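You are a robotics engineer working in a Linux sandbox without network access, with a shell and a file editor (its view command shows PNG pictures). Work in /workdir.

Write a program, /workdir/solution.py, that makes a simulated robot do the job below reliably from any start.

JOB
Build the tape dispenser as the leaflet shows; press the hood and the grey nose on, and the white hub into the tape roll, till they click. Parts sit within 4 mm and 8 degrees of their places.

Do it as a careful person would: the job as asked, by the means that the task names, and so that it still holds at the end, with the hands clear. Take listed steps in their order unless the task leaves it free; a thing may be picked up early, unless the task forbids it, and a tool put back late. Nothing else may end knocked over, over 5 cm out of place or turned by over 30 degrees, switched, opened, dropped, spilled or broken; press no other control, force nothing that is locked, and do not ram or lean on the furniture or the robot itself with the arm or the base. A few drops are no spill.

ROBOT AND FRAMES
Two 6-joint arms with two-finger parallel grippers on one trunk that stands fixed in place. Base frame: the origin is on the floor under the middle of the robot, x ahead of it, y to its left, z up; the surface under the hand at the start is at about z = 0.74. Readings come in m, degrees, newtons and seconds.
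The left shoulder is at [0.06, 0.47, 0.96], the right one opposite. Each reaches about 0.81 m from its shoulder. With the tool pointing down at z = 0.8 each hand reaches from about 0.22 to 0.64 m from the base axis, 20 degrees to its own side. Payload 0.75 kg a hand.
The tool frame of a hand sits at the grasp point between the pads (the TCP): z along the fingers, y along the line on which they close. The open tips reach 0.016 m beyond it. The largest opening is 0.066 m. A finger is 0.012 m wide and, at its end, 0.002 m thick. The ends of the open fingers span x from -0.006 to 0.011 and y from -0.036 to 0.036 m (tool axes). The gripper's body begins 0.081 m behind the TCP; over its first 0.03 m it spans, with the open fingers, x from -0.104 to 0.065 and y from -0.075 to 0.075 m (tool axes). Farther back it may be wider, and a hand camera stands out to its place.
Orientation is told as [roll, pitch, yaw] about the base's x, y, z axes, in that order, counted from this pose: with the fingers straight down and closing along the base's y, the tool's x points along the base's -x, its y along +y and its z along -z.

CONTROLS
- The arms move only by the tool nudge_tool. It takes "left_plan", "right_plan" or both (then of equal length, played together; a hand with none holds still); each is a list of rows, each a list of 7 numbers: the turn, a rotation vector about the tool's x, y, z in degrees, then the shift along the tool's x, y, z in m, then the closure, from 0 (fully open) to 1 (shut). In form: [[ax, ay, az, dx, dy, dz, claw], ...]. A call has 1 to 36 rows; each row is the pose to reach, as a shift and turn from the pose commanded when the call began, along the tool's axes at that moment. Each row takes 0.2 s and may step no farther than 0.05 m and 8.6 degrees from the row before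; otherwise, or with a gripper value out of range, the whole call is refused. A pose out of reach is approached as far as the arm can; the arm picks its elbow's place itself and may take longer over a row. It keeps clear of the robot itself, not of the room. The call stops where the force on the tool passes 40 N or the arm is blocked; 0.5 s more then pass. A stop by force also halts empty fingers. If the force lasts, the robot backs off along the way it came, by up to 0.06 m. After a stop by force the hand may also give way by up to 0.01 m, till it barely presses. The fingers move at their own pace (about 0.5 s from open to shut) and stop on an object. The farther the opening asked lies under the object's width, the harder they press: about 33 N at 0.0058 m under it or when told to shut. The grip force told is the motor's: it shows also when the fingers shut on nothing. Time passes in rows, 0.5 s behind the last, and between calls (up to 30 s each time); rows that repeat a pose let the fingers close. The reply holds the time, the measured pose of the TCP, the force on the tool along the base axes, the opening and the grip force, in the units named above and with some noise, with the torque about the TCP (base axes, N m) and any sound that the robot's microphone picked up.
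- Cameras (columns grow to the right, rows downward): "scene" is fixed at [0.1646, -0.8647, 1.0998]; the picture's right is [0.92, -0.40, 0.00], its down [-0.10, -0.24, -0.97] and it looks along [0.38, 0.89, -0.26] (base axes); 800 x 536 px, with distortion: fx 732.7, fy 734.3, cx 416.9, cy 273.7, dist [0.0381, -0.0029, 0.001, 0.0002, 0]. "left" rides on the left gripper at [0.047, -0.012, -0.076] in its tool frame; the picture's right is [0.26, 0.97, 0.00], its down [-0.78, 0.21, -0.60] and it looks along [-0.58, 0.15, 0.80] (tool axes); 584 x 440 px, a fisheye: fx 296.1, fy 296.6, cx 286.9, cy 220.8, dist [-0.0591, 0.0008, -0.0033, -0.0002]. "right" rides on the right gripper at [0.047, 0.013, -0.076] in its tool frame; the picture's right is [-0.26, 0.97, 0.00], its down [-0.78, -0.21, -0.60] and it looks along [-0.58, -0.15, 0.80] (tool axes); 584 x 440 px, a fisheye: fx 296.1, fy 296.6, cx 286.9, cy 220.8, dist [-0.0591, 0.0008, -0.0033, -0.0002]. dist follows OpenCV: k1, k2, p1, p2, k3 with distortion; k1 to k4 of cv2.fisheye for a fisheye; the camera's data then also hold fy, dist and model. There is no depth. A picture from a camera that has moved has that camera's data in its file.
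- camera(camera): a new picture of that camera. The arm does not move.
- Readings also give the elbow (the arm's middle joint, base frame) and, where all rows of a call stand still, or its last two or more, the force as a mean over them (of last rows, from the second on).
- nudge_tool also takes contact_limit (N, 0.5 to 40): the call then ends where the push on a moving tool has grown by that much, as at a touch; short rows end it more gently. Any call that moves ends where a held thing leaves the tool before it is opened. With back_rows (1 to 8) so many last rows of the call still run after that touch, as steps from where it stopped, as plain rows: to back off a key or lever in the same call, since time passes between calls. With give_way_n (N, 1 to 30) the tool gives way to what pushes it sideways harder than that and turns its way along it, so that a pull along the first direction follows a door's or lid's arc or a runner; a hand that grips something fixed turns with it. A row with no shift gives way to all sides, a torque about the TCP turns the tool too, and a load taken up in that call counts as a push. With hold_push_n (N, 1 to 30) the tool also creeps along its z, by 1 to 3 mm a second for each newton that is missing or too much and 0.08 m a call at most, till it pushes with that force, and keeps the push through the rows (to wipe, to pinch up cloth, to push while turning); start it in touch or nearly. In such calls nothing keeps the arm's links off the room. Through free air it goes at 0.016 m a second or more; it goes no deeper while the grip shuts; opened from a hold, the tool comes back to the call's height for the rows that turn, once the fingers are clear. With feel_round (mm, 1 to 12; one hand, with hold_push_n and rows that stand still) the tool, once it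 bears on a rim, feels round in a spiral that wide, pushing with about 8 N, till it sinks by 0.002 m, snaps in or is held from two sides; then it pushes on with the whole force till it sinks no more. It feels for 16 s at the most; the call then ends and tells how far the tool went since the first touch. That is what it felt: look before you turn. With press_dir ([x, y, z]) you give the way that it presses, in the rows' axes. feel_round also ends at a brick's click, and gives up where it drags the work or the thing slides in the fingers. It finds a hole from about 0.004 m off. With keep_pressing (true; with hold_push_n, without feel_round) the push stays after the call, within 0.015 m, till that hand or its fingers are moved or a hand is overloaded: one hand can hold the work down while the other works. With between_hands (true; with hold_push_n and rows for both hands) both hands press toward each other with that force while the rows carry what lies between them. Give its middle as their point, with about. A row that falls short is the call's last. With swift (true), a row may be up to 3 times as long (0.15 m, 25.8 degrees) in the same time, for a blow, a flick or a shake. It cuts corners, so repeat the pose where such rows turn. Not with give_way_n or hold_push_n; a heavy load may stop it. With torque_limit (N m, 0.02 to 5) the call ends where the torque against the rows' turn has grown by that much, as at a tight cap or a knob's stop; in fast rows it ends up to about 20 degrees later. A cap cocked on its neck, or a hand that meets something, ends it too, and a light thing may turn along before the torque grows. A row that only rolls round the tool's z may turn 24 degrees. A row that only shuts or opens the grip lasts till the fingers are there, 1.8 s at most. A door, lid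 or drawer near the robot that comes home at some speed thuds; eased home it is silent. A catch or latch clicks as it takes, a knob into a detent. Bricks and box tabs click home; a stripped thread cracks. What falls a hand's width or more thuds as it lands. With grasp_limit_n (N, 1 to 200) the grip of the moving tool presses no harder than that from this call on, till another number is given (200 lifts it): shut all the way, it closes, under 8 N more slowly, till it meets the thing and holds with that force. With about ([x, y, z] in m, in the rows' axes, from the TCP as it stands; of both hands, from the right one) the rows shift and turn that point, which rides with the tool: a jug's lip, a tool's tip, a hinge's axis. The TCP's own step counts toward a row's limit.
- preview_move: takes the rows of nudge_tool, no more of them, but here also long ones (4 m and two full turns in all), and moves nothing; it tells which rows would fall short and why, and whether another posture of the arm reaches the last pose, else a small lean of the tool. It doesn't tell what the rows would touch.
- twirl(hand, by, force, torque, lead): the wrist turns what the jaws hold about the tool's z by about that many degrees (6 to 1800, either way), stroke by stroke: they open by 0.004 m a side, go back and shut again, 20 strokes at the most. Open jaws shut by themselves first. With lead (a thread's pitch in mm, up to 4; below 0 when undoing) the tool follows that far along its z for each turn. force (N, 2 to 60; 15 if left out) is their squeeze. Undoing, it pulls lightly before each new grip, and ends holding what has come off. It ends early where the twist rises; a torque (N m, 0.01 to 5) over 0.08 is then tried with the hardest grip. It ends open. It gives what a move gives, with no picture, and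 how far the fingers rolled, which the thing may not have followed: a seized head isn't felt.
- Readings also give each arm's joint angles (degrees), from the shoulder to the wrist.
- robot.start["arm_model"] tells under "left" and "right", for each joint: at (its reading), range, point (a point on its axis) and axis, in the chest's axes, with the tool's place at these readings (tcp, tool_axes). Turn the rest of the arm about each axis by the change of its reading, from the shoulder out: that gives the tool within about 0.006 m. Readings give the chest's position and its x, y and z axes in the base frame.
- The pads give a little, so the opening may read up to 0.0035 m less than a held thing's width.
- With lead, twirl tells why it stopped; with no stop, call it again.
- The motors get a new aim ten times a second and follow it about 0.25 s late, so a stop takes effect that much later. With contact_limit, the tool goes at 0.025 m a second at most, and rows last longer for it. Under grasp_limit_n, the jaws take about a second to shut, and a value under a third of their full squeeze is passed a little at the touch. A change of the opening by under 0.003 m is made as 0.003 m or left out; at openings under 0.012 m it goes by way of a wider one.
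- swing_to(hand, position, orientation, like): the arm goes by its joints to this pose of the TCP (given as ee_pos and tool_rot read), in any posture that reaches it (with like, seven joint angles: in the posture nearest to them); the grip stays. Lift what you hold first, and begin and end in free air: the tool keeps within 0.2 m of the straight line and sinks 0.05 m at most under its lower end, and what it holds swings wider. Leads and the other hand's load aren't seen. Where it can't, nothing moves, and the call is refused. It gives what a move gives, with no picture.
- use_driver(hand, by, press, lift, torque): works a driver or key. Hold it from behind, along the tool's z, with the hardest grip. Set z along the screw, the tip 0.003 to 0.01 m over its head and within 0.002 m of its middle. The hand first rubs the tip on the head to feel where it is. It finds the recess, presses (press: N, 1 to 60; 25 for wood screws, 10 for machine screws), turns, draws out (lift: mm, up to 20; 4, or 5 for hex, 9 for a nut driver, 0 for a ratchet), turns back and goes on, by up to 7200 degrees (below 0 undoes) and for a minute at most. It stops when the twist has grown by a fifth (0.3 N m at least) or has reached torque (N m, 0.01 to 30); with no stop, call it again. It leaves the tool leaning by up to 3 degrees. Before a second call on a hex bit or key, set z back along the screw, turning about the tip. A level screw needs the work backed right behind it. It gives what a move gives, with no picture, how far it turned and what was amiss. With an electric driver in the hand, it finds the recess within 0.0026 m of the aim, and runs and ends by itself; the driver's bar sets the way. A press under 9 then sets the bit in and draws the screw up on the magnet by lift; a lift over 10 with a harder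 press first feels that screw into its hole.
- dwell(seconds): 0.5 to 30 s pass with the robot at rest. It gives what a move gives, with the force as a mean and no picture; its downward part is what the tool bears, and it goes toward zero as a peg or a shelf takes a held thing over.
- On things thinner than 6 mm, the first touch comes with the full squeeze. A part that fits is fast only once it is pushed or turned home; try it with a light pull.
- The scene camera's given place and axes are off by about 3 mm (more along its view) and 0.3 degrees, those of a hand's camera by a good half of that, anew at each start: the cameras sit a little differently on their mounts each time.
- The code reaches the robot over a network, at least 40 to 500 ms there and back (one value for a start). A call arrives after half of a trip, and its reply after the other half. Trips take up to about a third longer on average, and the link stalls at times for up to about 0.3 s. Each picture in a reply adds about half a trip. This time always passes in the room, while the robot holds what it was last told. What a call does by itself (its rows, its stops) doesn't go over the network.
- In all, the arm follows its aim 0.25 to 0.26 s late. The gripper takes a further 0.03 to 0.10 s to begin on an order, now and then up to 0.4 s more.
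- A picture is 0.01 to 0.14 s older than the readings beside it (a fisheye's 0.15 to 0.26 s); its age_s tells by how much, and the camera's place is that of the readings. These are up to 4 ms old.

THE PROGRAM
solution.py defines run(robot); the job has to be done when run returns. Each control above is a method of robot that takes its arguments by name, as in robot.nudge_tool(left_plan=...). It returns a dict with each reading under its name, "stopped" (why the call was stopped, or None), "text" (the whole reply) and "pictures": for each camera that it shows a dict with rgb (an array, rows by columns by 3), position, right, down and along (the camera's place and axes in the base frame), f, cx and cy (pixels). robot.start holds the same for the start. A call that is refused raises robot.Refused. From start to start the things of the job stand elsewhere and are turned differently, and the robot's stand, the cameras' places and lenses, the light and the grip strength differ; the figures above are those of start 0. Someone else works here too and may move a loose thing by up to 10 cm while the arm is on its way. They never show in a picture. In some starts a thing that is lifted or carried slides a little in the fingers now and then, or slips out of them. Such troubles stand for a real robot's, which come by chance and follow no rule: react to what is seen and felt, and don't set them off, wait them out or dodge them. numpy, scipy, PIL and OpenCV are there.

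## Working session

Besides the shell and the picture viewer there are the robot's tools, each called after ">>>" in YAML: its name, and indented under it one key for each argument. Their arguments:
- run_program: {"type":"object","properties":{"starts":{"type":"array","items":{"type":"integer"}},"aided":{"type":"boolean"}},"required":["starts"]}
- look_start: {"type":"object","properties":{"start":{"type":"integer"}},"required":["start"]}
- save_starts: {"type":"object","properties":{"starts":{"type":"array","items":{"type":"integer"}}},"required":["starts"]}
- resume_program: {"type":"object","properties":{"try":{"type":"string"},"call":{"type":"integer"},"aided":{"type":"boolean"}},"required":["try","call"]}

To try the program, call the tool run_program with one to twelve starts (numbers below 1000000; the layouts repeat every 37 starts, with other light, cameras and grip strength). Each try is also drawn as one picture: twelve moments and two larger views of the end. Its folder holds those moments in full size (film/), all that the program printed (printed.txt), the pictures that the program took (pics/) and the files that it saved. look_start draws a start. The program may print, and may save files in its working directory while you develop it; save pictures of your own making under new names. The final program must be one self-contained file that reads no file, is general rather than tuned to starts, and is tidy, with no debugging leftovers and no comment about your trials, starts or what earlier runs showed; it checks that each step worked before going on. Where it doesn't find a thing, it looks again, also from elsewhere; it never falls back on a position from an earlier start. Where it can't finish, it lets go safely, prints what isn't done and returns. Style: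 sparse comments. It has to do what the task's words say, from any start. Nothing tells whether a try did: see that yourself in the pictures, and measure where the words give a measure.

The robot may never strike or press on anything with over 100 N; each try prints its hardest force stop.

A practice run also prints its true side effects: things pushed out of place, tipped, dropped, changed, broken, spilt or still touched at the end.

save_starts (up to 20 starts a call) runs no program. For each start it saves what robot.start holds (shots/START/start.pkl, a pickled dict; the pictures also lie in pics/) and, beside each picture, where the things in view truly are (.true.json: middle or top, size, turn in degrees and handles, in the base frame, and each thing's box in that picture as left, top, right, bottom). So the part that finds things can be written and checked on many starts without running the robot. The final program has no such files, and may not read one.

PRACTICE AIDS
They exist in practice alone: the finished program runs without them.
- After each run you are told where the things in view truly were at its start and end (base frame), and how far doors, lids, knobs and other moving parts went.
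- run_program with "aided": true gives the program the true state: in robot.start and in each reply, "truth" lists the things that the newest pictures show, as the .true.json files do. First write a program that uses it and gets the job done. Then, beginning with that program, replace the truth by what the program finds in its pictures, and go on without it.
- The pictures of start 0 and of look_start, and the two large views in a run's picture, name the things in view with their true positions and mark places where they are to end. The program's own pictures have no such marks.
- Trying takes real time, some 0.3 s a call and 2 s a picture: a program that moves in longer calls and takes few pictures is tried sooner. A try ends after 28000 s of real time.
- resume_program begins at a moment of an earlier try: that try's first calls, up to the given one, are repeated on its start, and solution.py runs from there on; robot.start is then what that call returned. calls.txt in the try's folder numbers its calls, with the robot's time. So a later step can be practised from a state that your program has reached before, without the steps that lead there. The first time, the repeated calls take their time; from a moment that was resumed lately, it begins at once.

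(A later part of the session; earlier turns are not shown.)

```bash
cd /workdir; sed -n 8,36p src/c_vision.py; cat src/f_parts.py src/g_bench.py
```

```text
    """A picture, with its lens and the pose of its camera."""

    def __init__(self, picture):
        self.focal = np.array([picture["f"], picture.get("fy", picture["f"])])
        self.middle = np.array([picture["cx"], picture["cy"]])
        self.dist = np.r_[np.array(picture.get("dist", []), float), np.zeros(5)][:5]
        self.fisheye = picture.get("model") == "fisheye"
        u, _, vt = np.linalg.svd(np.array([picture["right"], picture["down"], picture["along"]]).T)
        self.told = pose(picture["position"], u @ vt)
        self.pose = self.told
        self.rgb = np.asarray(picture["rgb"])[..., :3].astype(np.float32)
        self.size = np.array(self.rgb.shape[1::-1])
        self.hiding, self.others, self.located, self.arm = [], [], False, None
        self.balance = WOOD_TINT

    def project(self, P):
        """Pixels of points that are given in the camera's frame."""
        k = self.dist
        if self.fisheye:
            r = np.hypot(P[..., 0], P[..., 1]) + 1e-12
            a = np.minimum(np.arctan2(r, P[..., 2]), 1.45)
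            a2 = a * a
            scale = a * (1 + a2 * (k[0] + a2 * (k[1] + a2 * (k[2] + a2 * k[3])))) / r
            return P[..., :2] * scale[..., None] * self.focal + self.middle
        x, y = (np.clip(P[..., i] / np.maximum(P[..., 2], 1e-6), -1.5, 1.5) for i in (0, 1))
        r2 = x * x + y * y
        s = 1 + r2 * (k[0] + r2 * (k[1] + r2 * k[4]))
        bent = np.stack([x * s + 2 * k[2] * x * y + k[3] * (r2 + 2 * x * x),
                         y * s + k[2] * (r2 + 2 * y * y) + 2 * k[3] * x * y], -1)
# ---------------------------------------------------------------- parts and grasps

TIP = np.array([4.2, 0, 16.2]) * MM
FINGER_POINTS = [np.vstack([(P := f.solids[0].surface(3))[P[:, 2] > -8 * MM], f.solids[0].surface(7), f.solids[1].surface(12)]) for f in FINGERS]
BODY_POINTS = np.vstack([s.surface(16) for s in HAND.solids])
QUARTER_X, QUARTER_Y, HALF_X, HALF_Y, HALF_Z = (rot(axis * a * DEG) for axis, a in ((X, 90), (Y, 90), (X, 180), (Y, 180), (Z, 180)))
UPRIGHT = np.eye(3)
LOOKALIKES = [UPRIGHT, QUARTER_X, QUARTER_Y, QUARTER_Y.T, rot(Z * 90 * DEG), HALF_X, HALF_Y]


def finger_points(gap):
    return np.vstack([P + Y * sign * gap / 2 for P, sign in zip(FINGER_POINTS, SIGNS)])


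def spins(axis, step):
    return [rot(axis * a * DEG) for a in range(0, 360, step)]


class Grasp:
    """The tool's pose in a part's frame. The finger tips reach so many mm past the spot."""

    def __init__(self, spot, closing, approach, width, past, cost=0.0):
        R = np.array([np.cross(closing, approach), closing, approach]).T
        self.tool = pose((np.array(spot) + approach * past) * MM - R @ TIP, R)
        self.width = self.least = width * MM
        self.cost, self.turn = cost, None

    def moved_to(self, tool):
        other = copy.copy(self)
        other.tool = tool
        return other

    def askew(self, axis, angle, shape):
        """The same grasp with the hand turned about an axis through the part, so that the pads meet it at an angle."""
        other = self.moved_to(pose(R=rot(axis * angle)) @ self.tool)
        other.width, other.least = np.ptp(shape.points @ other.tool[:3, 1]), self.width
        other.cost, other.turn = self.cost + 2 + (angle / (12 * DEG)) ** 2, axis * angle
        return other

    def opening(self, room=14):
        return min(self.width + room * MM, FULL_GAP)


def across(closing, width, spots, pasts=((6, 0),), cost=0.0, step=10):
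    """Grasps on two parallel faces, from all round."""
    first = np.roll(closing, 1)
    return [Grasp(spot, sign * closing, R @ first, width, past, cost + more)
            for spot in spots for past, more in pasts for R in spins(closing, step) for sign in SIGNS]


def by_corners(size, inset, cost):
    """Shallow grasps on a block, with the finger tips only so far inside its nearest edges."""
    return [Grasp(-np.clip(2.5 * approach, -1, 1) * (np.array(size) / 2 - inset), sign * closing, approach, closing @ size, 0, cost)
            for closing in (X, Y, Z) for approach in (R @ rot(closing * 5 * DEG) @ np.roll(closing, 1) for R in spins(closing, 10)) for sign in SIGNS]


def round_rod(axis, width, spot, past, leans, step):
    """Grasps on a rod, leaning by so many degrees from its axis."""
    first = np.roll(axis, 1)
    return [Grasp(spot, R @ first, -rot(R @ first * lean * DEG) @ axis, width, past, cost) for R in spins(axis, step) for lean, cost in leans]


class Kind:
    """A shape with its grasps, the turns that leave it the same, and the ways in which it can lie."""

    def __init__(self, shape, paint, grasps, same, rests, stands=0, axis=None, load=0.0, plainness=0.45):
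        self.shape, self.paint, self.same, self.rests, self.stands, self.axis = shape, paint, same, rests, rests[:stands], axis
        self.load, self.plainness = load, plainness
        self.grasps = [g for g in grasps if shape.distance(apply(g.tool, finger_points(g.width + 4 * MM)), 2 * MM).min() > 0.5 * MM]
        self.middle = (shape.points.min(0) + shape.points.max(0)) / 2
        self.radius = np.linalg.norm(shape.points - self.middle, axis=1).max()

    def lying(self, R, x, y, floor):
        """Its pose with its middle over a place, turned by R and resting on a level floor."""
        place = np.array([x, y, 0]) - R @ self.middle
        place[2] = floor - (self.shape.points @ R[2]).min()
        return pose(place, R)

    def spun_like(self, T, other):
        """A round part's pose, turned about its axis to be nearest to another."""
        if self.axis is None:
            return T
        a, b = np.roll(self.axis, 1), np.roll(self.axis, 2)
        R = T[:3, :3].T @ other[:3, :3]
        return T @ pose(R=rot(self.axis * np.arctan2(b @ R @ a - a @ R @ b, a @ R @ a + b @ R @ b)))


def kinds():
    either = ((6, 0), (2.5, 0.7))
    axle = [grasp for end in (Z, -Z) for grasp in round_rod(end, 5.8, 21 * end, 3.8, [(0, 0), (12, 0.3), (-12, 0.3), (24, 1), (-24, 1)], 20)]
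    rim = [Grasp(R @ (33, 0, 1.3), sign * Z, -R @ X, 16.6, 6) for R in spins(Z, 10) for sign in SIGNS]
    barrel = [grasp for a in range(40, 141, 10) for depth, more in ((4, 0), (2.3, 0.8))
              for grasp in round_rod(X, 14, (0, 0, 0), (depth - 3.5 * abs(np.cos(a * DEG))) / np.sin(a * DEG), [(a, abs(a - 90) / 60 + more)], 10)]
    return dict(
        base=Kind(BASE, BLUE, [], [UPRIGHT], []),
        weight=Kind(WEIGHT, IRON, across(X, 40, [(0, 0, 9), (0, 0, -9)]) + across(Y, 24, [(0, 0, 9), (0, 0, -9)], cost=0.3)
                    + across(Z, 36, [(0, 0, 0)], cost=0.3) + by_corners((40, 24, 36), 9, 1.5),
                    [UPRIGHT, HALF_X, HALF_Y, HALF_Z], [(UPRIGHT, 180), (QUARTER_X, 180), (QUARTER_Y, 180)], 2, load=2.6),
        hood=Kind(HOOD, BLUE, across(X, 48, [(0, 0, 14)]) + across(X, 48, [(0, -12, 14), (0, 12, 14)], cost=0.8),
                  [UPRIGHT], [(UPRIGHT, 360)], 1),
        nose=Kind(NOSE, GREY, across(X, 25, [(0, 0, 2)], either) + across(Y, 17, [(0, 0, 2)], either, cost=0.3) + across(Z, 25, [(0, 0, 0)], either, cost=1),
                  [UPRIGHT, HALF_Z], [(QUARTER_X, 360), (UPRIGHT, 180), (QUARTER_Y, 360), (HALF_X, 180)], 2, plainness=0.3),
        roller=Kind(ROLLER, YELLOW, barrel, [R @ flip for R in spins(X, 10) for flip in (UPRIGHT, HALF_Z)], [(UPRIGHT, 180)], axis=X),
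        plate=Kind(PLATE, BLUE, across(X, 6, [(0, 0, 14)]) + across(X, 6, [(0, y, 12) for y in (-14, 14)], cost=0.4)
                   + across(X, 6, [(0, y, 0) for y in (-26, 26)], cost=1.2), [UPRIGHT, HALF_Z], [(QUARTER_Y, 360)]),
        hub=Kind(HUB, WHITE, axle, spins(Z, 20), [(rot(X * a * DEG), 360) for a in (31, 155)], axis=Z),
        roll=Kind(ROLL, TAPE, [], spins(Z, 20), [(UPRIGHT, 1)], axis=Z),
        wheel=Kind(WHEEL, WHITE, axle + rim, spins(Z, 10), [(rot(X * a * DEG), 360) for a in (24, 90, 156)], axis=Z, load=0.8))


class Part:
    """Its pose in the work frame is None while unknown. Its grip is its pose in the tool that holds it."""

    def __init__(self, name, kind, place=None):
        self.name, self.kind, self.shape, self.pose = name, kind, kind.shape, place
        self.grip = self.grasp = self.seat = None
        self.sure, self.clicked, self.pushes, self.failed = place is not None, False, 0, []

    @property
    def middle(self):
        return apply(self.pose, self.kind.middle)


class Seat:
    """A part's place on its host. The part comes from above, over the last mm of depth with so many mm of play.
    It may be left to drop the very last mm."""

    def __init__(self, host, place, depth, play, clicks=False, drop=0):
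        self.host, self.place, self.depth, self.play, self.clicks, self.drop = host, place, depth * MM, play * MM, clicks, drop * MM

    def goals(self, part):
        return [self.host.pose @ self.place @ pose(R=R) for R in part.kind.same]

    def home(self, part, place):
        """The pose in this seat that is most like another."""
        return part.kind.spun_like(min(self.goals(part), key=lambda T: -np.trace(T[:3, :3].T @ place[:3, :3])), place)

    def miss(self, part, place):
        home = self.home(part, place)
        return difference(place, home, apply(home, part.kind.middle))

    def holds(self, part, place):
        """Whether the part lies in here at that pose, though it may have yet to click."""
        miss, room = self.miss(part, place), 0.6 * self.depth if self.clicks and not part.clicked else 3 * MM
        return np.hypot(*miss[:2]) < 3 * MM and abs(miss[2]) < room and np.linalg.norm(miss[3:]) < 6 * DEG


# ---------------------------------------------------------------- the bench: where things are

GOOD_FIT = 0.45
GROUND = [(TABLE_TOP, HERE), (BOARD, HERE), (HOLDERS, HERE)]


def peaks(scores, places, apart, count):
    """Indices of the best scores whose places lie apart."""
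    chosen, scores = [], np.array(scores, float)
    while len(chosen) < count and np.isfinite(scores.max()):
        chosen.append(scores.argmax())
        scores[np.linalg.norm(places - places[chosen[-1]], axis=1) < apart] = -np.inf
    return chosen


def nearest(P, things, within):
    """The least distance from points to the things, up to a limit."""
    best = within
    for shape, T in things:
        local = apply(inv(T), P)
        local = local[np.all((local > shape.low - best) & (local < shape.high + best), axis=1)]
        if len(local):
            best = min(best, shape.distance(local, max(best, MM)).min())
    return best


def hover_height(shape, T):
    """How far the shape is above the board and the table."""
    P = apply(T, np.vstack([shape.points, shape.edges[::2, :3]]))
    return np.minimum(BOARD.solids[0].distance(P), P[:, 2] - TABLE_LEVEL).min()


def resting(kind, R, place):
    T = kind.lying(R, *place[:2], 0)
    for _ in range(3):
        T = shifted(T, -Z * hover_height(kind.shape, T))
    return T


def leans_at(place, radius):
    """The turns by which a thing may lean at a place, as it lies over the board's edge."""
    beyond = np.abs(place[:2] - (-0.04, 0)) - (0.14, 0.32)
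    k = beyond.argmax()
    outward = np.eye(3)[k] * np.sign(place[k])
    return [UPRIGHT] + [rot(np.cross(Z, outward) * np.arcsin(min(0.45, 7.5 * MM / radius)))] * int(-6 * MM < beyond[k] < radius)


def seam_clarity(T, views):
    """How plainly the views show the line between the nose's cap and its socket, from 0 to 1."""
    z, along = np.arange(-1.5, 8.6, 0.25), np.linspace(-0.7, 0.7, 11)[:, None]
    total, weights = 0.0, 0.3
    for view, out in itertools.product(views, (X, -X, Y, -Y)):
        P = apply(T, ((out + along * np.cross(Z, out)) * (12.5, 8.5, 0) + z[:, None, None] * Z) * MM)
        uv, sight = view.pixels(P), view.pose[:3, 3] - P[20, 5]
        facing = unit(sight) @ T[:3, :3] @ out
        if facing > 0.3 and view.covers(uv).all() and (view.meets(uv[20], [])[2] == ANY).all():
            profile = tints(view.sample(uv))[..., 0].mean(1)
            ripple = np.abs(profile - gaussian_filter1d(profile, 4))[14:27].max()
            weight = facing * min(1.0, view.focal[0] / np.linalg.norm(sight) / 2000) ** 2
            total, weights = total + weight * ripple ** 2 / (ripple ** 2 + 0.02 ** 2), weights + weight
    return total / weights


def level(T, height=0.0):
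    return pose(np.r_[T[:2, 3], height], about_z(np.arctan2(T[1, 0], T[0, 0])))


class Bench:
    def __init__(self, robot):
        self.robot, self.kinds = robot, kinds()
        k = self.kinds
        self.weights, self.hood, self.nose = [Part("weight", k["weight"]) for _ in range(2)], Part("hood", k["hood"]), Part("nose", k["nose"])
        self.roller = Part("roller", k["roller"], at(-120, -65.3, 11))
        self.plates = [Part("side plate", k["plate"], at(x, 220, 43)) for x in (34, -14)]
        self.hub, self.roll = Part("hub", k["hub"], at(-115, 70, 29)), Part("tape roll", k["roll"], at(-115, 210, 30))
        self.base, self.wheel, self.roll.sure = Part("base", k["base"], HERE), Part("hub with the roll", k["wheel"]), False
        self.parts = [self.base, *self.weights, self.hood, self.nose, self.roller, *self.plates, self.hub, self.roll]
        self.built, self.leaflet, self.arms, self.furniture = [self.base], None, [], []
        self.scene = None
        self.marks = painted_points(self.things(), -Z, (-210, -350, 0), (130, 350, 0), 30)

    def things(self, *without):
        """All that is known to stand on the table, beginning with what is built."""
        parts = self.built + [p for p in self.parts if p not in self.built]
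        return [(p.shape, p.pose) for p in parts if p.pose is not None and p.grip is None and p not in without] + GROUND

    def clutter(self, but=None):
        """What may be in the way of a view or a hand, besides the things."""
        found = list(self.furniture)
        for arm in self.arms:
            if arm is not but:
                found += [(HAND, arm.tool), *fingers(arm.gap, arm.tool)] + ([(arm.held.shape, arm.tool @ arm.held.grip)] if arm.held else [])
        return found

    def find_board(self, scene):
        """The work frame in the robot's frame, or None."""
        poses = flat_poses((330, 680, 10), (-250, 260, 10), (-20, 21, 4), 749)
        scene.pose = scene.told
        for k in peaks(scene.colour_match(*self.marks, poses), poses[:, :3, 3], 0.03, 3):
            scene.pose = inv(poses[k]) @ scene.told
            scene.set_balance(self.things())
            fit = Fit([scene], self.things(), [], spread((12, 12, 2), (0.3, 0.3, 3)), np.zeros(3), rounds=4)
            if fit.quality > GOOD_FIT:
                scene.pose = inv(fit.move) @ scene.pose
                return level(poses[k] @ fit.move, poses[k][2, 3])
        return None

    def find_leaflet(self, views):
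        marks = painted_points([(LEAFLET, HERE)], X, (0, -210, 0), (0, 20, 100), 50)
        poses = flat_poses((90, 300, 8), (-250, 260, 8), (-30, 31, 5), -9)
        fits = []
        for k in peaks(sum(v.colour_match(*marks, poses) for v in views), poses[:, :3, 3], 0.025, 5):
            fit = Fit(views, [(LEAFLET, poses[k])], self.things(), spread(12 * ON_A_LEVEL[:3], 5 * ON_A_LEVEL[3:]), apply(poses[k], -0.1 * Y), rounds=4)
            fits.append((fit.quality, k, fit.move @ poses[k]))
            if fit.quality > 0.62:
                break
        quality, _, place = max(fits)
        if quality > GOOD_FIT:
            self.leaflet = place
            self.furniture.append((LEAFLET_STAND, place))

    def locate(self, arm, view):
        """Finds from the things in a hand's picture where its camera truly is. Tells whether it could."""
        things, others, tcp = self.things(), self.clutter(arm), arm.tool[:3, 3]
        view.set_balance(things)
        guess, doubt = view.pose, 3 * arm.tool_doubt() + spread(1, 0.2)
        fit = Fit([view], things, others, doubt, tcp, rounds=4 if doubt[3, 3] > DEG ** 2 else 3, loose=len(self.built))
        if fit.quality < 0.55:
            draws = np.random.default_rng(0).multivariate_normal(np.zeros(6), doubt + spread(4, 1), 1500)
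            moves = np.array([motion(step, tcp) for step in draws])
            view.pose = inv(moves[view.colour_match(*self.marks, moves).argmax()]) @ guess
            second = Fit([view], things, others, spread(5, 1.5), tcp, rounds=4, loose=len(self.built))
            fit, view.pose = (second, view.pose) if second.quality > fit.quality + 0.08 else (fit, guess)
        view.located = fit.quality > GOOD_FIT and fit.count > 60
        if view.located:
            view.pose = inv(fit.move) @ view.pose
            view.set_balance(things)
            for part in self.built:
                part.pose = level(fit.slide) @ part.pose
            arm.learn(view.pose @ inv(arm.mount), fit.cov + spread(0.15, 0.04))
            arm.balance = view.balance
        view.others, view.fit = others, fit
        return view.located

    def look(self, arm):
        view = arm.picture()
        self.locate(arm, view)
        return view

    def look_on(self):
        """A new picture of the scene camera."""
        view = View(self.robot.camera(camera="scene")["pictures"]["scene"])
        view.pose, view.balance, view.others = self.scene.pose, self.scene.balance, self.clutter()
        view.pose = inv(Fit([view], self.things(), view.others, spread(2, 0.3), np.zeros(3)).move) @ view.pose
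        return view

    def align_camera(self, arm, views):
        """Corrects the camera's place on the hand by where the open fingers show."""
        if not views:
            return
        poses = [v.pose for v in views]
        for view in views:
            view.pose, view.hiding = arm.told_mount, []
        fit = Fit(views, fingers(FULL_GAP), [], spread(1.8, 0.18), arm.told_mount[:3, 3])
        if fit.quality > 0.3:
            arm.mount = inv(fit.move) @ arm.told_mount
        for view, T in zip(views, poses):
            view.pose, view.hiding = T, fingers(FULL_GAP, inv(arm.mount))

    def fit_part(self, part, place, views, cov, rounds=3):
        fit = Fit(views, [(part.shape, place)], self.things(part) + self.furniture, cov, apply(place, part.kind.middle), step=2.5, rounds=rounds)
        fit.pose = part.kind.spun_like(fit.move @ place, place)
        return fit

    def fit_grip(self, arm, view, shift, turn):
        """Measures how the held part sits in the fingers: within so many mm and degrees as before, or slid. Gives the fit's quality."""
        part, tool = arm.held, view.pose @ inv(arm.mount)
        axes, place, view.hiding = np.kron(np.eye(2), tool[:3, :3]), tool @ part.grip, view.hiding[:2]
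        fit, slid = (Fit([view], [(part.shape, place)], self.things() + view.others, axes @ cov @ axes.T, apply(tool, TIP), 2.5, rounds)
                     for cov, rounds in ((spread(shift, turn), 3), (spread((4, 1, 4), (2, 12, 2)), 4)))
        fit = slid if slid.quality > fit.quality + 0.06 and slid.quality * slid.count > 1.1 * fit.quality * fit.count else fit
        trace('  grip', round(fit.quality, 2), fit.count, 'SLID' * (fit is slid), fmt(difference(inv(tool) @ fit.move @ place, part.grip, TIP)), 'loc', round(view.fit.quality, 2), 'gap', arm.gap)  # DEV
        if fit.quality > 0.3:
            part.grip = part.kind.spun_like(inv(tool) @ fit.move @ place, part.grip)
        view.hiding = view.hiding + [(part.shape, inv(arm.mount) @ part.grip)]
        return fit.quality

    def lay_flat(self, part, fit, views):
        """Fits again on the level floor, if the part lies on it."""
        kind, R, middle = part.kind, fit.pose[:3, :3], apply(fit.pose, part.kind.middle)
        up = R @ (np.sign(R[2]) * (np.abs(R[2]) == np.abs(R[2]).max()))
        flat = resting(kind, rot(unit(np.cross(up, Z)) * angle_between(up, Z)) @ R, middle)
        props = [thing for thing in self.things(part) if thing[0] not in (BOARD, TABLE_TOP)]
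        may_lean = len(leans_at(middle, kind.radius)) > 1 or nearest(apply(fit.pose, part.shape.edges[:, :3]), props, 2 * MM) < 2 * MM
        if angle_between(up, Z) > (7 if may_lean else 16) * DEG or abs(apply(flat, kind.middle)[2] - middle[2]) > 4 * MM:
            return fit
        second = self.fit_part(part, flat, views, spread((2, 2, 0.5), 3 * ON_A_LEVEL[3:]), 2)
        return second if second.quality > fit.quality - (0.035 if may_lean else 0.25) else fit

    def clearance(self, part, place):
        """How far the part would be from all other things."""
        return nearest(apply(place, np.vstack([part.shape.points, part.shape.edges[::2, :3]])), self.things(part), 0.03)

    def dropped(self, part, place):
        """The part's pose, let straight down till it touches."""
        for _ in range(25):
            room = self.clearance(part, place)
            if room < 0.2 * MM:
                break
            place = shifted(place, -Z * room)
        return place

    def top_at(self, P, part):
        """The height of what would bear the part at each of some places."""
        rays = unit(P - 8 * Z)
        return np.maximum(8 + rays[:, 2] * cast(8 * Z, rays, self.things(part))[0], TABLE_LEVEL)

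    def laid(self, part, R, place):
        """The part's pose, turned by R and resting at a place, be it on the floor or on another thing."""
        T, top = resting(part.kind, R, place), self.top_at(place[None], part)[0]
        return T if top < MM else self.dropped(part, shifted(T, Z * (top + 0.02)))

    def free_spots(self, part):
        """Places on the board where the part can stand, with the room round each."""
        spots = np.array([(x, y, 0) for x in range(-150, 90, 15) for y in range(-290, 300, 15)]) * MM
        ring = np.c_[circle(2 * part.kind.radius, sides=12), np.full(12, 4 * MM)]
        things = [thing for thing in self.things(part) + self.furniture if thing[0] not in (BOARD, TABLE_TOP)]
        spots = spots[np.all(np.abs(spots[:, :2] - (-0.04, 0)) < np.array([0.135, 0.315]) - part.kind.radius, axis=1)]
        return spots, np.array([nearest(np.vstack([spot + ring, spot + ring * (0.4, 0.4, 1)]), things, 0.04) for spot in spots])

    def floor_grid(self, step):
        """Places on the table, so many mm apart, and the number of their rows."""
        xs, ys = np.arange(-244, 200, step) * MM, np.arange(-450, 420, step) * MM
        return np.stack(np.meshgrid(xs, ys, [0], indexing="ij"), -1).reshape(-1, 3), len(xs)

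    def sight(self, view, P):
        """How well a view shows each of some places on the table, from 0 to 1."""
        uv = view.pixels(P)
        distance, inside = np.linalg.norm(P - view.pose[:3, 3], axis=1), view.covers(uv, 20)
        inside[inside] = view.meets(uv[inside], self.things() + view.others)[0] > distance[inside] - 0.03
        return inside * view.sharpness(distance)

    def suspects(self, part, views, count):
        """Places at which several views show something of the part's colour that is not yet known."""
        P, rows = self.floor_grid(4)
        thick = np.ptp(part.shape.points, axis=0).min()
        P[:, 2] = self.top_at(P, part) + 0.55 * min(thick, 0.026)
        total, weight = np.zeros(len(P)), np.full(len(P), 0.3)
        for view in views:
            depth, odd, tint = view.strangeness(self.things(part) + view.others)
            uv = view.pixels(P)
            seen = (view.sample((uv - 1) / 3, depth) > np.linalg.norm(P - view.pose[:3, 3], axis=1) - 4 * MM) * view.covers(uv, 8)
            like = view.sample((uv - 1) / 3, (odd * looks_like(tint, part.kind.paint)).astype(np.float32))
            total, weight = total + seen * np.sqrt(like), weight + seen
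        score = cv2.GaussianBlur(((total / weight) ** 2).reshape(rows, -1), (0, 0), part.kind.radius / (14 * MM)).ravel()
        return [P[k] for k in peaks(np.where(score > 0.15, score, -np.inf), P, 1.4 * part.kind.radius, count)]

    def identify(self, part, place, views, likely=()):
        """The best fit of the part near a place, over the ways in which it can lie. None if the views don't show the place."""
        kind, things = part.kind, self.things(part) + self.furniture
        views = [v for v in views if v.covers(v.pixels(place), 8) and v.meets(v.pixels(place[None]), v.others)[2][0] == ANY]
        views = sorted(views, key=lambda v: np.linalg.norm(v.pose[:3, 3] - place) / v.focal[0])[:4]
        if not views:
            return None

        def unrest(*more):
            return sum(v.unrest(place, 1.25 * kind.radius, [*more, *things]) for v in views)

        def best(guesses, cov, rounds, count):
            fits = [self.fit_part(part, T, views, cov, rounds) for T in guesses]
            for fit in fits:
                fit.gain = 1 - unrest((part.shape, fit.pose)) / bare
                fit.score = fit.quality + fit.gain - min(0.3, 30 * max(0, abs(self.clearance(part, fit.pose)) - 1.5 * MM))
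                fit.score += 0.5 * seam_clarity(fit.pose, views) if part is self.nose else 0
            return sorted(fits, key=lambda f: -f.score)[:count]

        bare = unrest() + 1e-6
        guesses = [self.laid(part, lean @ about_z(a * DEG) @ R, place) for R, period in kind.rests for a in range(0, period, 30)
                   for lean in leans_at(place, kind.radius)]
        guesses += [T for T in likely if np.linalg.norm(apply(T, kind.middle) - place) < 0.04]
        fits = best(guesses, spread((5, 5, 2), (5, 5, 10)), 1, 5)
        fits = best([f.pose for f in fits], spread(3, 6), 3, 1)
        turned = [self.laid(part, fits[0].pose[:3, :3] @ R, apply(fits[0].pose, kind.middle)) for R in LOOKALIKES]
        fit = max(fits + best(turned, spread(2.5, 5), 3, 1), key=lambda f: f.score)
        flat = self.lay_flat(part, fit, views)
        flat.gain, flat.score = fit.gain, fit.score
        return flat
```

```bash
cd /workdir; cat src/i_find.py src/j_job.py
```

```text
# ---------------------------------------------------------------- looking for things

CONVINCING = 0.85


class Failure(Exception):
    """The job can't go on."""


class Finder:
    def __init__(self, bench, planner):
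        self.robot, self.bench, self.planner, self.views = bench.robot, bench, planner, []

    def get_bearings(self):
        """Finds the board and the leaflet, and how each arm and its camera truly stand."""
        robot, bench = self.robot, self.bench
        scene = View(robot.start["pictures"]["scene"])
        origin = bench.find_board(scene)
        arms = [Arm(robot, side, HERE if origin is None else origin) for side in PARKED]
        hidden = origin is None
        if hidden:
            for arm in arms:
                arm.swing(arm.chain.solve(PARKED[arm.side]))
            scene = View(robot.camera(camera="scene")["pictures"]["scene"])
            origin = bench.find_board(scene)
        if origin is None:
            raise Failure("the work board is not in sight")
        bench.arms, bench.scene, self.views = arms, scene, [scene]
        bench.furniture = [(PLATFORM, inv(origin)), (NEIGHBOURS, HERE)]
        for arm in arms:
            arm.to_work = inv(origin)
        for arm in arms:
            view = arm.picture() if hidden else arm.place_view(View(robot.start["pictures"][arm.side]))
            bench.align_camera(arm, [view])
            view.pose = arm.tool @ arm.mount
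            self.views += [view] * bench.locate(arm, view)
        scene.others = bench.clutter()
        bench.find_leaflet(self.views)
        for arm in arms:
            arm.swing(arm.chain.solve(PARKED[arm.side]))

    def look_from(self, arm, tool):
        self.planner.make_room(arm)
        self.planner.travel(arm, tool, gap=FULL_GAP)
        view = self.bench.look(arm)
        return [view] * view.located

    def look_round(self, place, distance, across=None, turn=0.0):
        """Pictures of a place from two sides."""
        arm = min(self.bench.arms, key=lambda a: np.linalg.norm(a.shoulder - place))
        self.planner.make_room(arm)
        outward, views = unit((place - arm.shoulder) * (1, 1, 0)), []
        across = about_z(turn) @ (np.cross(Z, outward) if across is None else across)
        for sign in SIGNS:
            tool = self.planner.viewpoint(arm, place, distance, sign * 0.7 * across + 0.2 * outward - Z)
            views += [] if tool is None else self.look_from(arm, tool)
        return views

    def survey(self, near=None):
        """Takes picture after picture, each from where most of the table is yet unseen. Yields how much that was."""
        bench, last = self.bench, None
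        P = bench.floor_grid(20)[0]
        wanted = 0.25 + 0.75 * (BOARD.distance(P, 0.1) < 0.07)
        if near is not None:
            wanted += 10 * np.exp(-((P - near)[:, :2] ** 2).sum(1) / 0.1 ** 2)
        wanted *= np.all([shape.distance(apply(inv(T), P)) > 0 for shape, T in bench.furniture], axis=0) / wanted.sum()
        views = list(self.views)
        for _ in range(14):
            for view in views:
                wanted *= 0.3 ** bench.sight(view, P)
            options = [(*self.planner.lookout(arm, P, wanted), arm) for arm in bench.arms]
            tool, gain, last = max(options, key=lambda option: option[1] * (1.5 if option[2] is last else 1))
            if tool is None:
                return
            views = self.look_from(last, tool)
            self.views += views
            trace('survey', last.side, round(gain, 3), round(wanted.sum(), 3), len(views))  # DEV
            yield gain

    def candidates(self, part):
        fits = [self.bench.identify(part, place, self.views) for place in self.bench.suspects(part, self.views, 3)]
        trace(part.name, 'candidates', [(round(f.score, 2), round(f.quality, 2), (apply(f.pose, part.kind.middle) * 1e3).round()) for f in fits if f])  # DEV
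        return sorted((f for f in fits if f and f.score > 0.65 * CONVINCING), key=lambda f: -f.score)

    def take_stock(self, parts):
        bench = self.bench
        for gain in self.survey():
            if gain < 0.035:
                break
        for arm in bench.arms:
            bench.align_camera(arm, [view for view in self.views if view.arm is arm])
        if bench.leaflet is None:
            bench.find_leaflet(self.views)
        for part in parts:
            part.pose = next((fit.pose for fit in self.candidates(part)), None)

    def inspect(self, part, guesses=(), turn=0.0):
        """Looks at the place of a part from near by. Tells whether it is there."""
        bench, place = self.bench, part.middle
        lengthwise = part.pose[:3, 2] if part is bench.nose and abs(part.pose[2, 2]) < 0.7 else None
        views = self.look_round(place, 0.125 + part.kind.radius, lengthwise, turn)
        fit = bench.identify(part, place, views, [part.pose, *guesses])
        trace(' inspect', part.name, len(views), fit and (round(fit.score, 2), round(fit.quality, 2), fit.count, fmt(difference(fit.pose, part.pose, place))))  # DEV
        expected = fit and any(np.linalg.norm(apply(fit.pose, part.kind.middle) - apply(T, part.kind.middle)) < 3 * MM for T in (part.pose, *guesses))
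        part.sure = fit is not None and (fit.score > CONVINCING or fit.quality > (0.36 if expected else 0.55))
        part.pose = fit.pose if part.sure else None
        self.views += views
        return part.sure

    def find(self, part, guesses=()):
        """Looks for a part where it was last, then farther and farther round."""
        near, self.views, tried = None if part.pose is None else part.middle, [], []
        if near is not None and self.inspect(part, guesses):
            return
        self.views.append(self.bench.look_on())
        for _ in self.survey(near):
            for fit in self.candidates(part)[:2]:
                before = sum(np.linalg.norm(place - fit.pose[:3, 3]) < part.kind.radius for place in tried)
                if before < (3 if fit.score > CONVINCING else 1):
                    part.pose = fit.pose
                    tried.append(fit.pose[:3, 3])
                    if self.inspect(part, guesses, before * 60 * DEG):
                        return
        raise Failure(f"the {part.name} is not to be found")


# ---------------------------------------------------------------- handling the parts

CARRYING = 0.12
PRESSING = 33


class Hands:
    def __init__(self, bench, planner):
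        self.bench, self.planner = bench, planner

    def confirm(self, part, view, lenience=1.0):
        """Corrects a part's pose by a new picture, which has to show it about where it was taken to be."""
        fit = self.bench.fit_part(part, part.pose, [view], spread((1.5, 1.5, 0.7), (1, 1, 2)))
        trace('  confirm', round(fit.quality, 2), fit.count, fmt(difference(fit.pose, part.pose, part.middle)), 'loc', round(view.fit.quality, 2))  # DEV
        if not view.located or fit.quality * lenience < part.kind.plainness:
            part.sure = False
            raise Trouble(f"the {part.name} is not where it was")
        part.pose = fit.pose

    def reach_for(self, arm, part, grasp, out):
        """Brings the open fingers round a part, from a little way out."""
        for attempt in range(3):
            tool = part.pose @ grasp.tool
            arm.approach(shifted(tool, out * 0.016), out)
            arm.glide(tool, 0.025)
            self.bench.look(arm)
            miss = difference(inv(tool) @ arm.tool, HERE, TIP)
            trace('  at grasp', fmt(miss))  # DEV
            if np.abs(miss[:3]).max() < (1.5 + attempt) * MM:
                return
            arm.glide(shifted(tool, out * 0.03))
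        raise Trouble(f"the {arm.side} hand does not get to the {part.name}")

    def close_on(self, arm, part, grasp):
        grip = inv(arm.tool) @ part.pose
        arm.set_gap(0)
        if not grasp.least - SQUEEZE < arm.gap < grasp.width + 3 * MM:
            part.sure = part.grip is not None
            raise Trouble(f"the fingers missed the {part.name}")
        # The pads centre the part and mostly square it up.
        settling = difference(inv(grasp.tool), grip, TIP) * (0, 1, 0, 0.7, 0, 0.7)
        grip, grasp = motion(settling, TIP) @ grip, copy.copy(grasp)
        if grasp.turn is not None:
            square = arm.gap < grasp.least + 0.5 * MM
            grip = motion(np.r_[0, 0, 0, grip[:3, :3] @ grasp.turn * (1 if square else 0.4)], TIP) @ grip
            grasp.width, grasp.turn = (grasp.least, None) if square else (arm.gap + MM, grasp.turn)
            trace('  askew', square, arm.gap)  # DEV
        part.grip, part.grasp, arm.held = grip, grasp, part

    def pick(self, arm, part, grasp):
        self.planner.make_room(arm)
        tool = part.pose @ grasp.tool
        out = way_out(tool)
        part.failed.append((arm, grasp))
        self.planner.travel(arm, shifted(tool, out * 0.045), gap=self.planner.opening(part, grasp, tool, (14, 11, 9)))
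        self.confirm(part, self.bench.look(arm))
        self.reach_for(arm, part, grasp, out)
        self.close_on(arm, part, grasp)
        self.watch(arm, (1.5, 0.6, 1.5), 1 if grasp.turn is None else 5)
        arm.glide(shifted(arm.tool, Z * 0.035), 0.05)
        self.watch(arm)
        part.failed.pop()

    def watch(self, arm, shift=0.4, turn=0.3):
        """Looks where the hand is and how its part sits in it."""
        part = arm.held
        if arm.has_lost:
            raise Trouble(f"the {part.name} has slipped out")
        self.bench.fit_grip(arm, self.bench.look(arm), shift, turn)
        part.pose = arm.tool @ part.grip

    def let_go(self, arm):
        part = arm.held
        part.pose, part.grip, arm.held = arm.tool @ part.grip, None, None
        arm.set_gap(self.planner.opening(part, part.grasp, arm.tool, (8, 6, 4.5)))
        arm.glide(shifted(arm.tool, way_out(arm.tool) * 0.04), free=False)

    def set_down(self, arm, place):
        part = arm.held
        self.planner.travel(arm, shifted(place, Z * 0.02) @ inv(part.grip), CARRYING)
        self.watch(arm)
        arm.approach(shifted(place, Z * 0.004) @ inv(part.grip), Z)
        arm.glide(shifted(place, Z * -MM) @ inv(part.grip), 0.02, free=False)
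        self.let_go(arm)
        part.pose = level(part.pose @ inv(place)) @ place
        self.confirm(part, self.bench.look(arm))

    def hand_over(self, giver, place, taker, grasp):
        part = giver.held
        self.planner.travel(giver, place @ inv(part.grip), CARRYING)
        self.watch(giver)
        tool = part.pose @ grasp.tool
        out = -tool[:3, 2]
        self.planner.travel(taker, shifted(tool, out * 0.05), gap=grasp.opening(24))
        for distance in (0.018, 0, None):
            view = self.bench.look(taker)
            fit = Fit([view], [(part.shape, part.pose)], self.bench.things() + view.others[:-1], spread(3, 2), part.middle, 2.5, 4)
            trace('  passing', round(fit.quality, 2), fit.count, fmt(difference(fit.move, HERE, part.middle)), 'loc', round(view.fit.quality, 2))  # DEV
            if fit.quality < 0.35:
                raise Trouble(f"the {taker.side} hand does not see the {part.name}")
            part.pose = taker.tool @ taker.mount @ inv(view.pose) @ part.kind.spun_like(fit.move @ part.pose, part.pose)
            if distance is not None:
                taker.approach(shifted(part.pose @ grasp.tool, out * distance), out)
        given = part.grasp
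        self.close_on(taker, part, grasp)
        giver.held = None
        giver.set_gap(given.opening(12))
        giver.glide(shifted(giver.tool, giver.tool[:3, 2] * -0.05))
        self.watch(taker, (1.5, 0.6, 1.5), 1.5)
        self.planner.park(giver)

    def hover(self, arm, seat, over):
        """Lines the part up just above its seat."""
        part = arm.held
        for attempt in range(6):
            arm.approach(over(seat.depth + 2.5 * MM), Z)
            self.watch(arm)
            aim, points = over(seat.depth) @ part.grip, part.shape.points
            low = apply(aim, points)[:, 2]
            foot = points[low < low.min() + 4 * MM]
            miss = (apply(part.pose, foot) - apply(part.kind.spun_like(aim, part.pose), foot))[:, :2]
            trace('  hover', fmt(seat.miss(part, part.pose)), 'foot', (np.abs(miss).max(0) * 1e3), 'servo', fmt(arm.last_miss)[:3])  # DEV
            if np.abs(miss).max() < seat.play * (1 + attempt / 4):
                return

    def sink(self, arm, seat, over):
        """Lowers the part into its seat. Tells whether it went in."""
        part = arm.held

        def height():
            trace('  sunk', fmt(seat.miss(part, arm.tool @ part.grip)), arm.force, arm.heard)  # DEV
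            return seat.miss(part, arm.tool @ part.grip)[2]

        # On the rim, the play in the joints makes the part seem some mm lower than it is.
        lowest = seat.drop - 0.5 * MM
        for depth in (6.5 * MM, 9 * MM):
            arm.glide(over(max(seat.depth - depth, lowest)), 0.02, free=False)
            if height() < seat.depth - 4.7 * MM:
                arm.glide(over(lowest), 0.02, free=False)
                break
        else:
            arm.feel_round(8, 3)
        return arm.clicked or height() < seat.drop + 3.5 * MM

    def insert(self, arm, seat, goal):
        part, local = arm.held, inv(seat.host.pose) @ shifted(goal, -Z * seat.drop)

        def over(height):
            return shifted(seat.host.pose @ local, Z * height) @ inv(part.grip)

        self.planner.travel(arm, over(seat.depth + 0.02), CARRYING)
        self.watch(arm)
        for _ in range(4):
            self.hover(arm, seat, over)
            arm.heard = ""
            if self.sink(arm, seat, over):
                break
            arm.glide(over(seat.depth + 0.018))
        else:
            raise Trouble(f"the {part.name} does not go in")
        if seat.clicks:
            arm.press(PRESSING)
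        part.clicked = arm.clicked
        self.let_go(arm)
        part.pose = seat.host.pose @ local
        self.confirm(part, self.bench.look(arm), 1.35)
        trace(' seated', fmt(seat.miss(part, part.pose)), part.clicked)  # DEV

    def push(self, part):
        """Presses a part home with the shut fingers."""
        arm, tool = self.planner.poke(part)
        self.planner.make_room(arm)
        self.planner.travel(arm, shifted(tool, Z * 0.03), gap=0)
        self.bench.look(arm)
        arm.approach(shifted(tool, Z * 0.004), Z)
        arm.heard = ""
        arm.glide(shifted(tool, Z * -MM), 0.02, free=False)
        arm.press(PRESSING + 4)
        part.clicked, part.pushes = arm.clicked, part.pushes + 1
        arm.glide(shifted(arm.tool, Z * 0.035), free=False)
        self.confirm(part, self.bench.look(arm), 1.35)

    def recover(self):
        """Gets both hands clear of whatever they are at, and notes what has been lost."""
        for arm in self.bench.arms:
            part = arm.held
            if part:
                arm.set_gap(0)
            if part and arm.has_lost:
                print(f"The {part.name} has fallen.")
                part.pose, part.grip, part.sure, arm.held = arm.tool @ part.grip, None, False, None
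                part.pose = self.bench.dropped(part, part.pose)
            with contextlib.suppress(Trouble):
                if not arm.held and not self.planner.is_clear(arm):
                    arm.set_gap(min(FULL_GAP, arm.gap + 8 * MM))
                    arm.glide(shifted(arm.tool, way_out(arm.tool) * 0.035), free=False)
        for arm in self.bench.arms:
            with contextlib.suppress(Trouble):
                if arm.held and not self.planner.is_clear(arm):
                    arm.glide(shifted(arm.tool, Z * 0.03), free=False)
            with contextlib.suppress(Trouble):
                if arm.held:
                    self.watch(arm, 1, 2)

    def stand_down(self):
        """Lays down what the hands hold, and takes them away."""
        self.recover()
        for arm in sorted(self.bench.arms, key=lambda a: a.held is not None):
            with contextlib.suppress(Trouble):
                if arm.held:
                    self.set_down(arm, self.planner.aside(arm))
            with contextlib.suppress(Trouble):
                self.planner.park(arm)


# ---------------------------------------------------------------- the job

class Job:
    def __init__(self, robot):
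        self.robot, self.bench = robot, Bench(robot)
        bench, self.planner = self.bench, Planner(self.bench)
        self.finder, self.hands = Finder(bench, self.planner), Hands(bench, self.planner)
        base, hood = bench.base, bench.hood
        self.steps = [(bench.weights, [Seat(base, at(0, y, 24), 16, 1) for y in (-38, -70)]),
                      ([hood], [Seat(base, at(0, -54, 22), 20, 1, clicks=True)]),
                      ([bench.nose], [Seat(hood, at(0, -18, 38.5), 12, 0.7, clicks=True)]),
                      ([bench.roller], [Seat(hood, at(0, 16, 34.25), 10, 1.2, drop=2)]),
                      *[([plate], [Seat(base, at(x, 42, 47), 16, 0.6)]) for plate, x in zip(bench.plates, (19, -19))],
                      ([bench.hub], [Seat(bench.roll, HERE, 14, 0.8, clicks=True)]),
                      ([bench.wheel], [Seat(base, at(0, 42, 75, QUARTER_Y), 16, 1)])]

    def settle(self, part, seat):
        """Finishes with a part that lies in its seat."""
        bench = self.bench
        if seat.clicks and not part.clicked and part.pushes < 2:
            return self.hands.push(part)
        home = seat.home(part, part.pose)
        part.pose, part.seat = level(part.pose @ inv(home)) @ home, seat
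        if part is bench.hub:
            bench.wheel.pose, bench.wheel.sure = part.pose, True
            bench.parts = [p for p in bench.parts if p not in (bench.hub, bench.roll)] + [bench.wheel]
        else:
            bench.built.append(part)

    def advance(self, part, seats):
        """Takes the next step that brings a part nearer to a seat."""
        if not seats[0].host.sure:
            return self.finder.find(seats[0].host)
        if not part.sure:
            return self.finder.find(part, [seat.home(part, HERE if part.pose is None else part.pose) for seat in seats])
        for seat in seats:
            if part.grip is None and seat.holds(part, part.pose):
                return self.settle(part, seat)
        goals = [(seat, shifted(goal, Z * seat.drop)) for seat in seats for goal in seat.goals(part)]
        legs = self.planner.route(part, [goal for _, goal in goals])
        arm, grasp, how, place = legs[0]
        if arm.held is not part:
            self.hands.pick(arm, part, grasp)
        elif how == "board":
            self.hands.set_down(arm, place)
        elif how == "air":
            self.hands.hand_over(arm, place, *legs[1][:2])
        else:
            self.hands.insert(arm, next(seat for seat, goal in goals if goal is place), place)

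    def install(self, parts, seats):
        def nearness(p):
            return 9 if p.pose is None else -min(np.linalg.norm(p.middle - arm.shoulder) for arm in self.bench.arms)

        waiting = sorted((p for p in parts if not p.seat), key=nearness)
        for _ in range(30 * len(waiting)):
            part = waiting[0]
            try:
                self.advance(part, [seat for seat in seats if all(p.seat is not seat for p in parts)])
            except (Trouble, self.robot.Refused) as trouble:
                print(f"Trying again, as {trouble}.")
                trace('TROUBLE', trouble)  # DEV
                self.hands.recover()
                if isinstance(trouble, NoRoute) and part.grip is not None:
                    self.hands.stand_down()
                elif isinstance(trouble, NoRoute):
                    part.sure, waiting = False, waiting[::-1]
            waiting = [p for p in waiting if not p.seat]
            if not waiting:
                return
        if waiting:
            raise Failure(f"the {waiting[0].name} could not be fitted")

    def review(self):
        """Looks the dispenser over. Tells whether all that shows is still in its place."""
        bench = self.bench
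        views = self.finder.look_round(apply(bench.base.pose, np.array([0, -10, 60]) * MM), 0.22)
        for part in [p for p in bench.built if p.seat and p not in bench.weights]:
            fit = bench.fit_part(part, part.pose, views, spread(2, 2))
            trace(' review', part.name, round(fit.quality, 2), fit.count, fmt(part.seat.miss(part, fit.pose)))  # DEV
            if fit.count > 30 and (fit.quality < 0.7 * part.kind.plainness or not part.seat.holds(part, fit.pose)):
                part.seat, part.sure = None, False
                bench.built.remove(part)
        return not self.left_to_do()

    def left_to_do(self):
        return [f"{'pressing home' if part.seat else 'fitting'} the {part.name}" for parts, seats in self.steps for part in parts
                if not part.seat or seats[0].clicks > part.clicked]

    def build(self):
        bench = self.bench
        self.finder.get_bearings()
        self.finder.take_stock([bench.hood, *bench.weights, bench.nose])
        for _ in range(2):
            for parts, seats in self.steps:
                self.install(parts, seats)
            if self.review():
                break


def run(robot):
    job = Job(robot)
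    try:
        job.build()
    except Exception as reason:
        traceback.print_exc(file=sys.stdout)  # DEV
        print(f"Stopping, as {reason}.")
    job.hands.stand_down()
    left = job.left_to_do()
    print("Not done: " + ", ".join(left) + "." if left else "The tape dispenser is built.")
```

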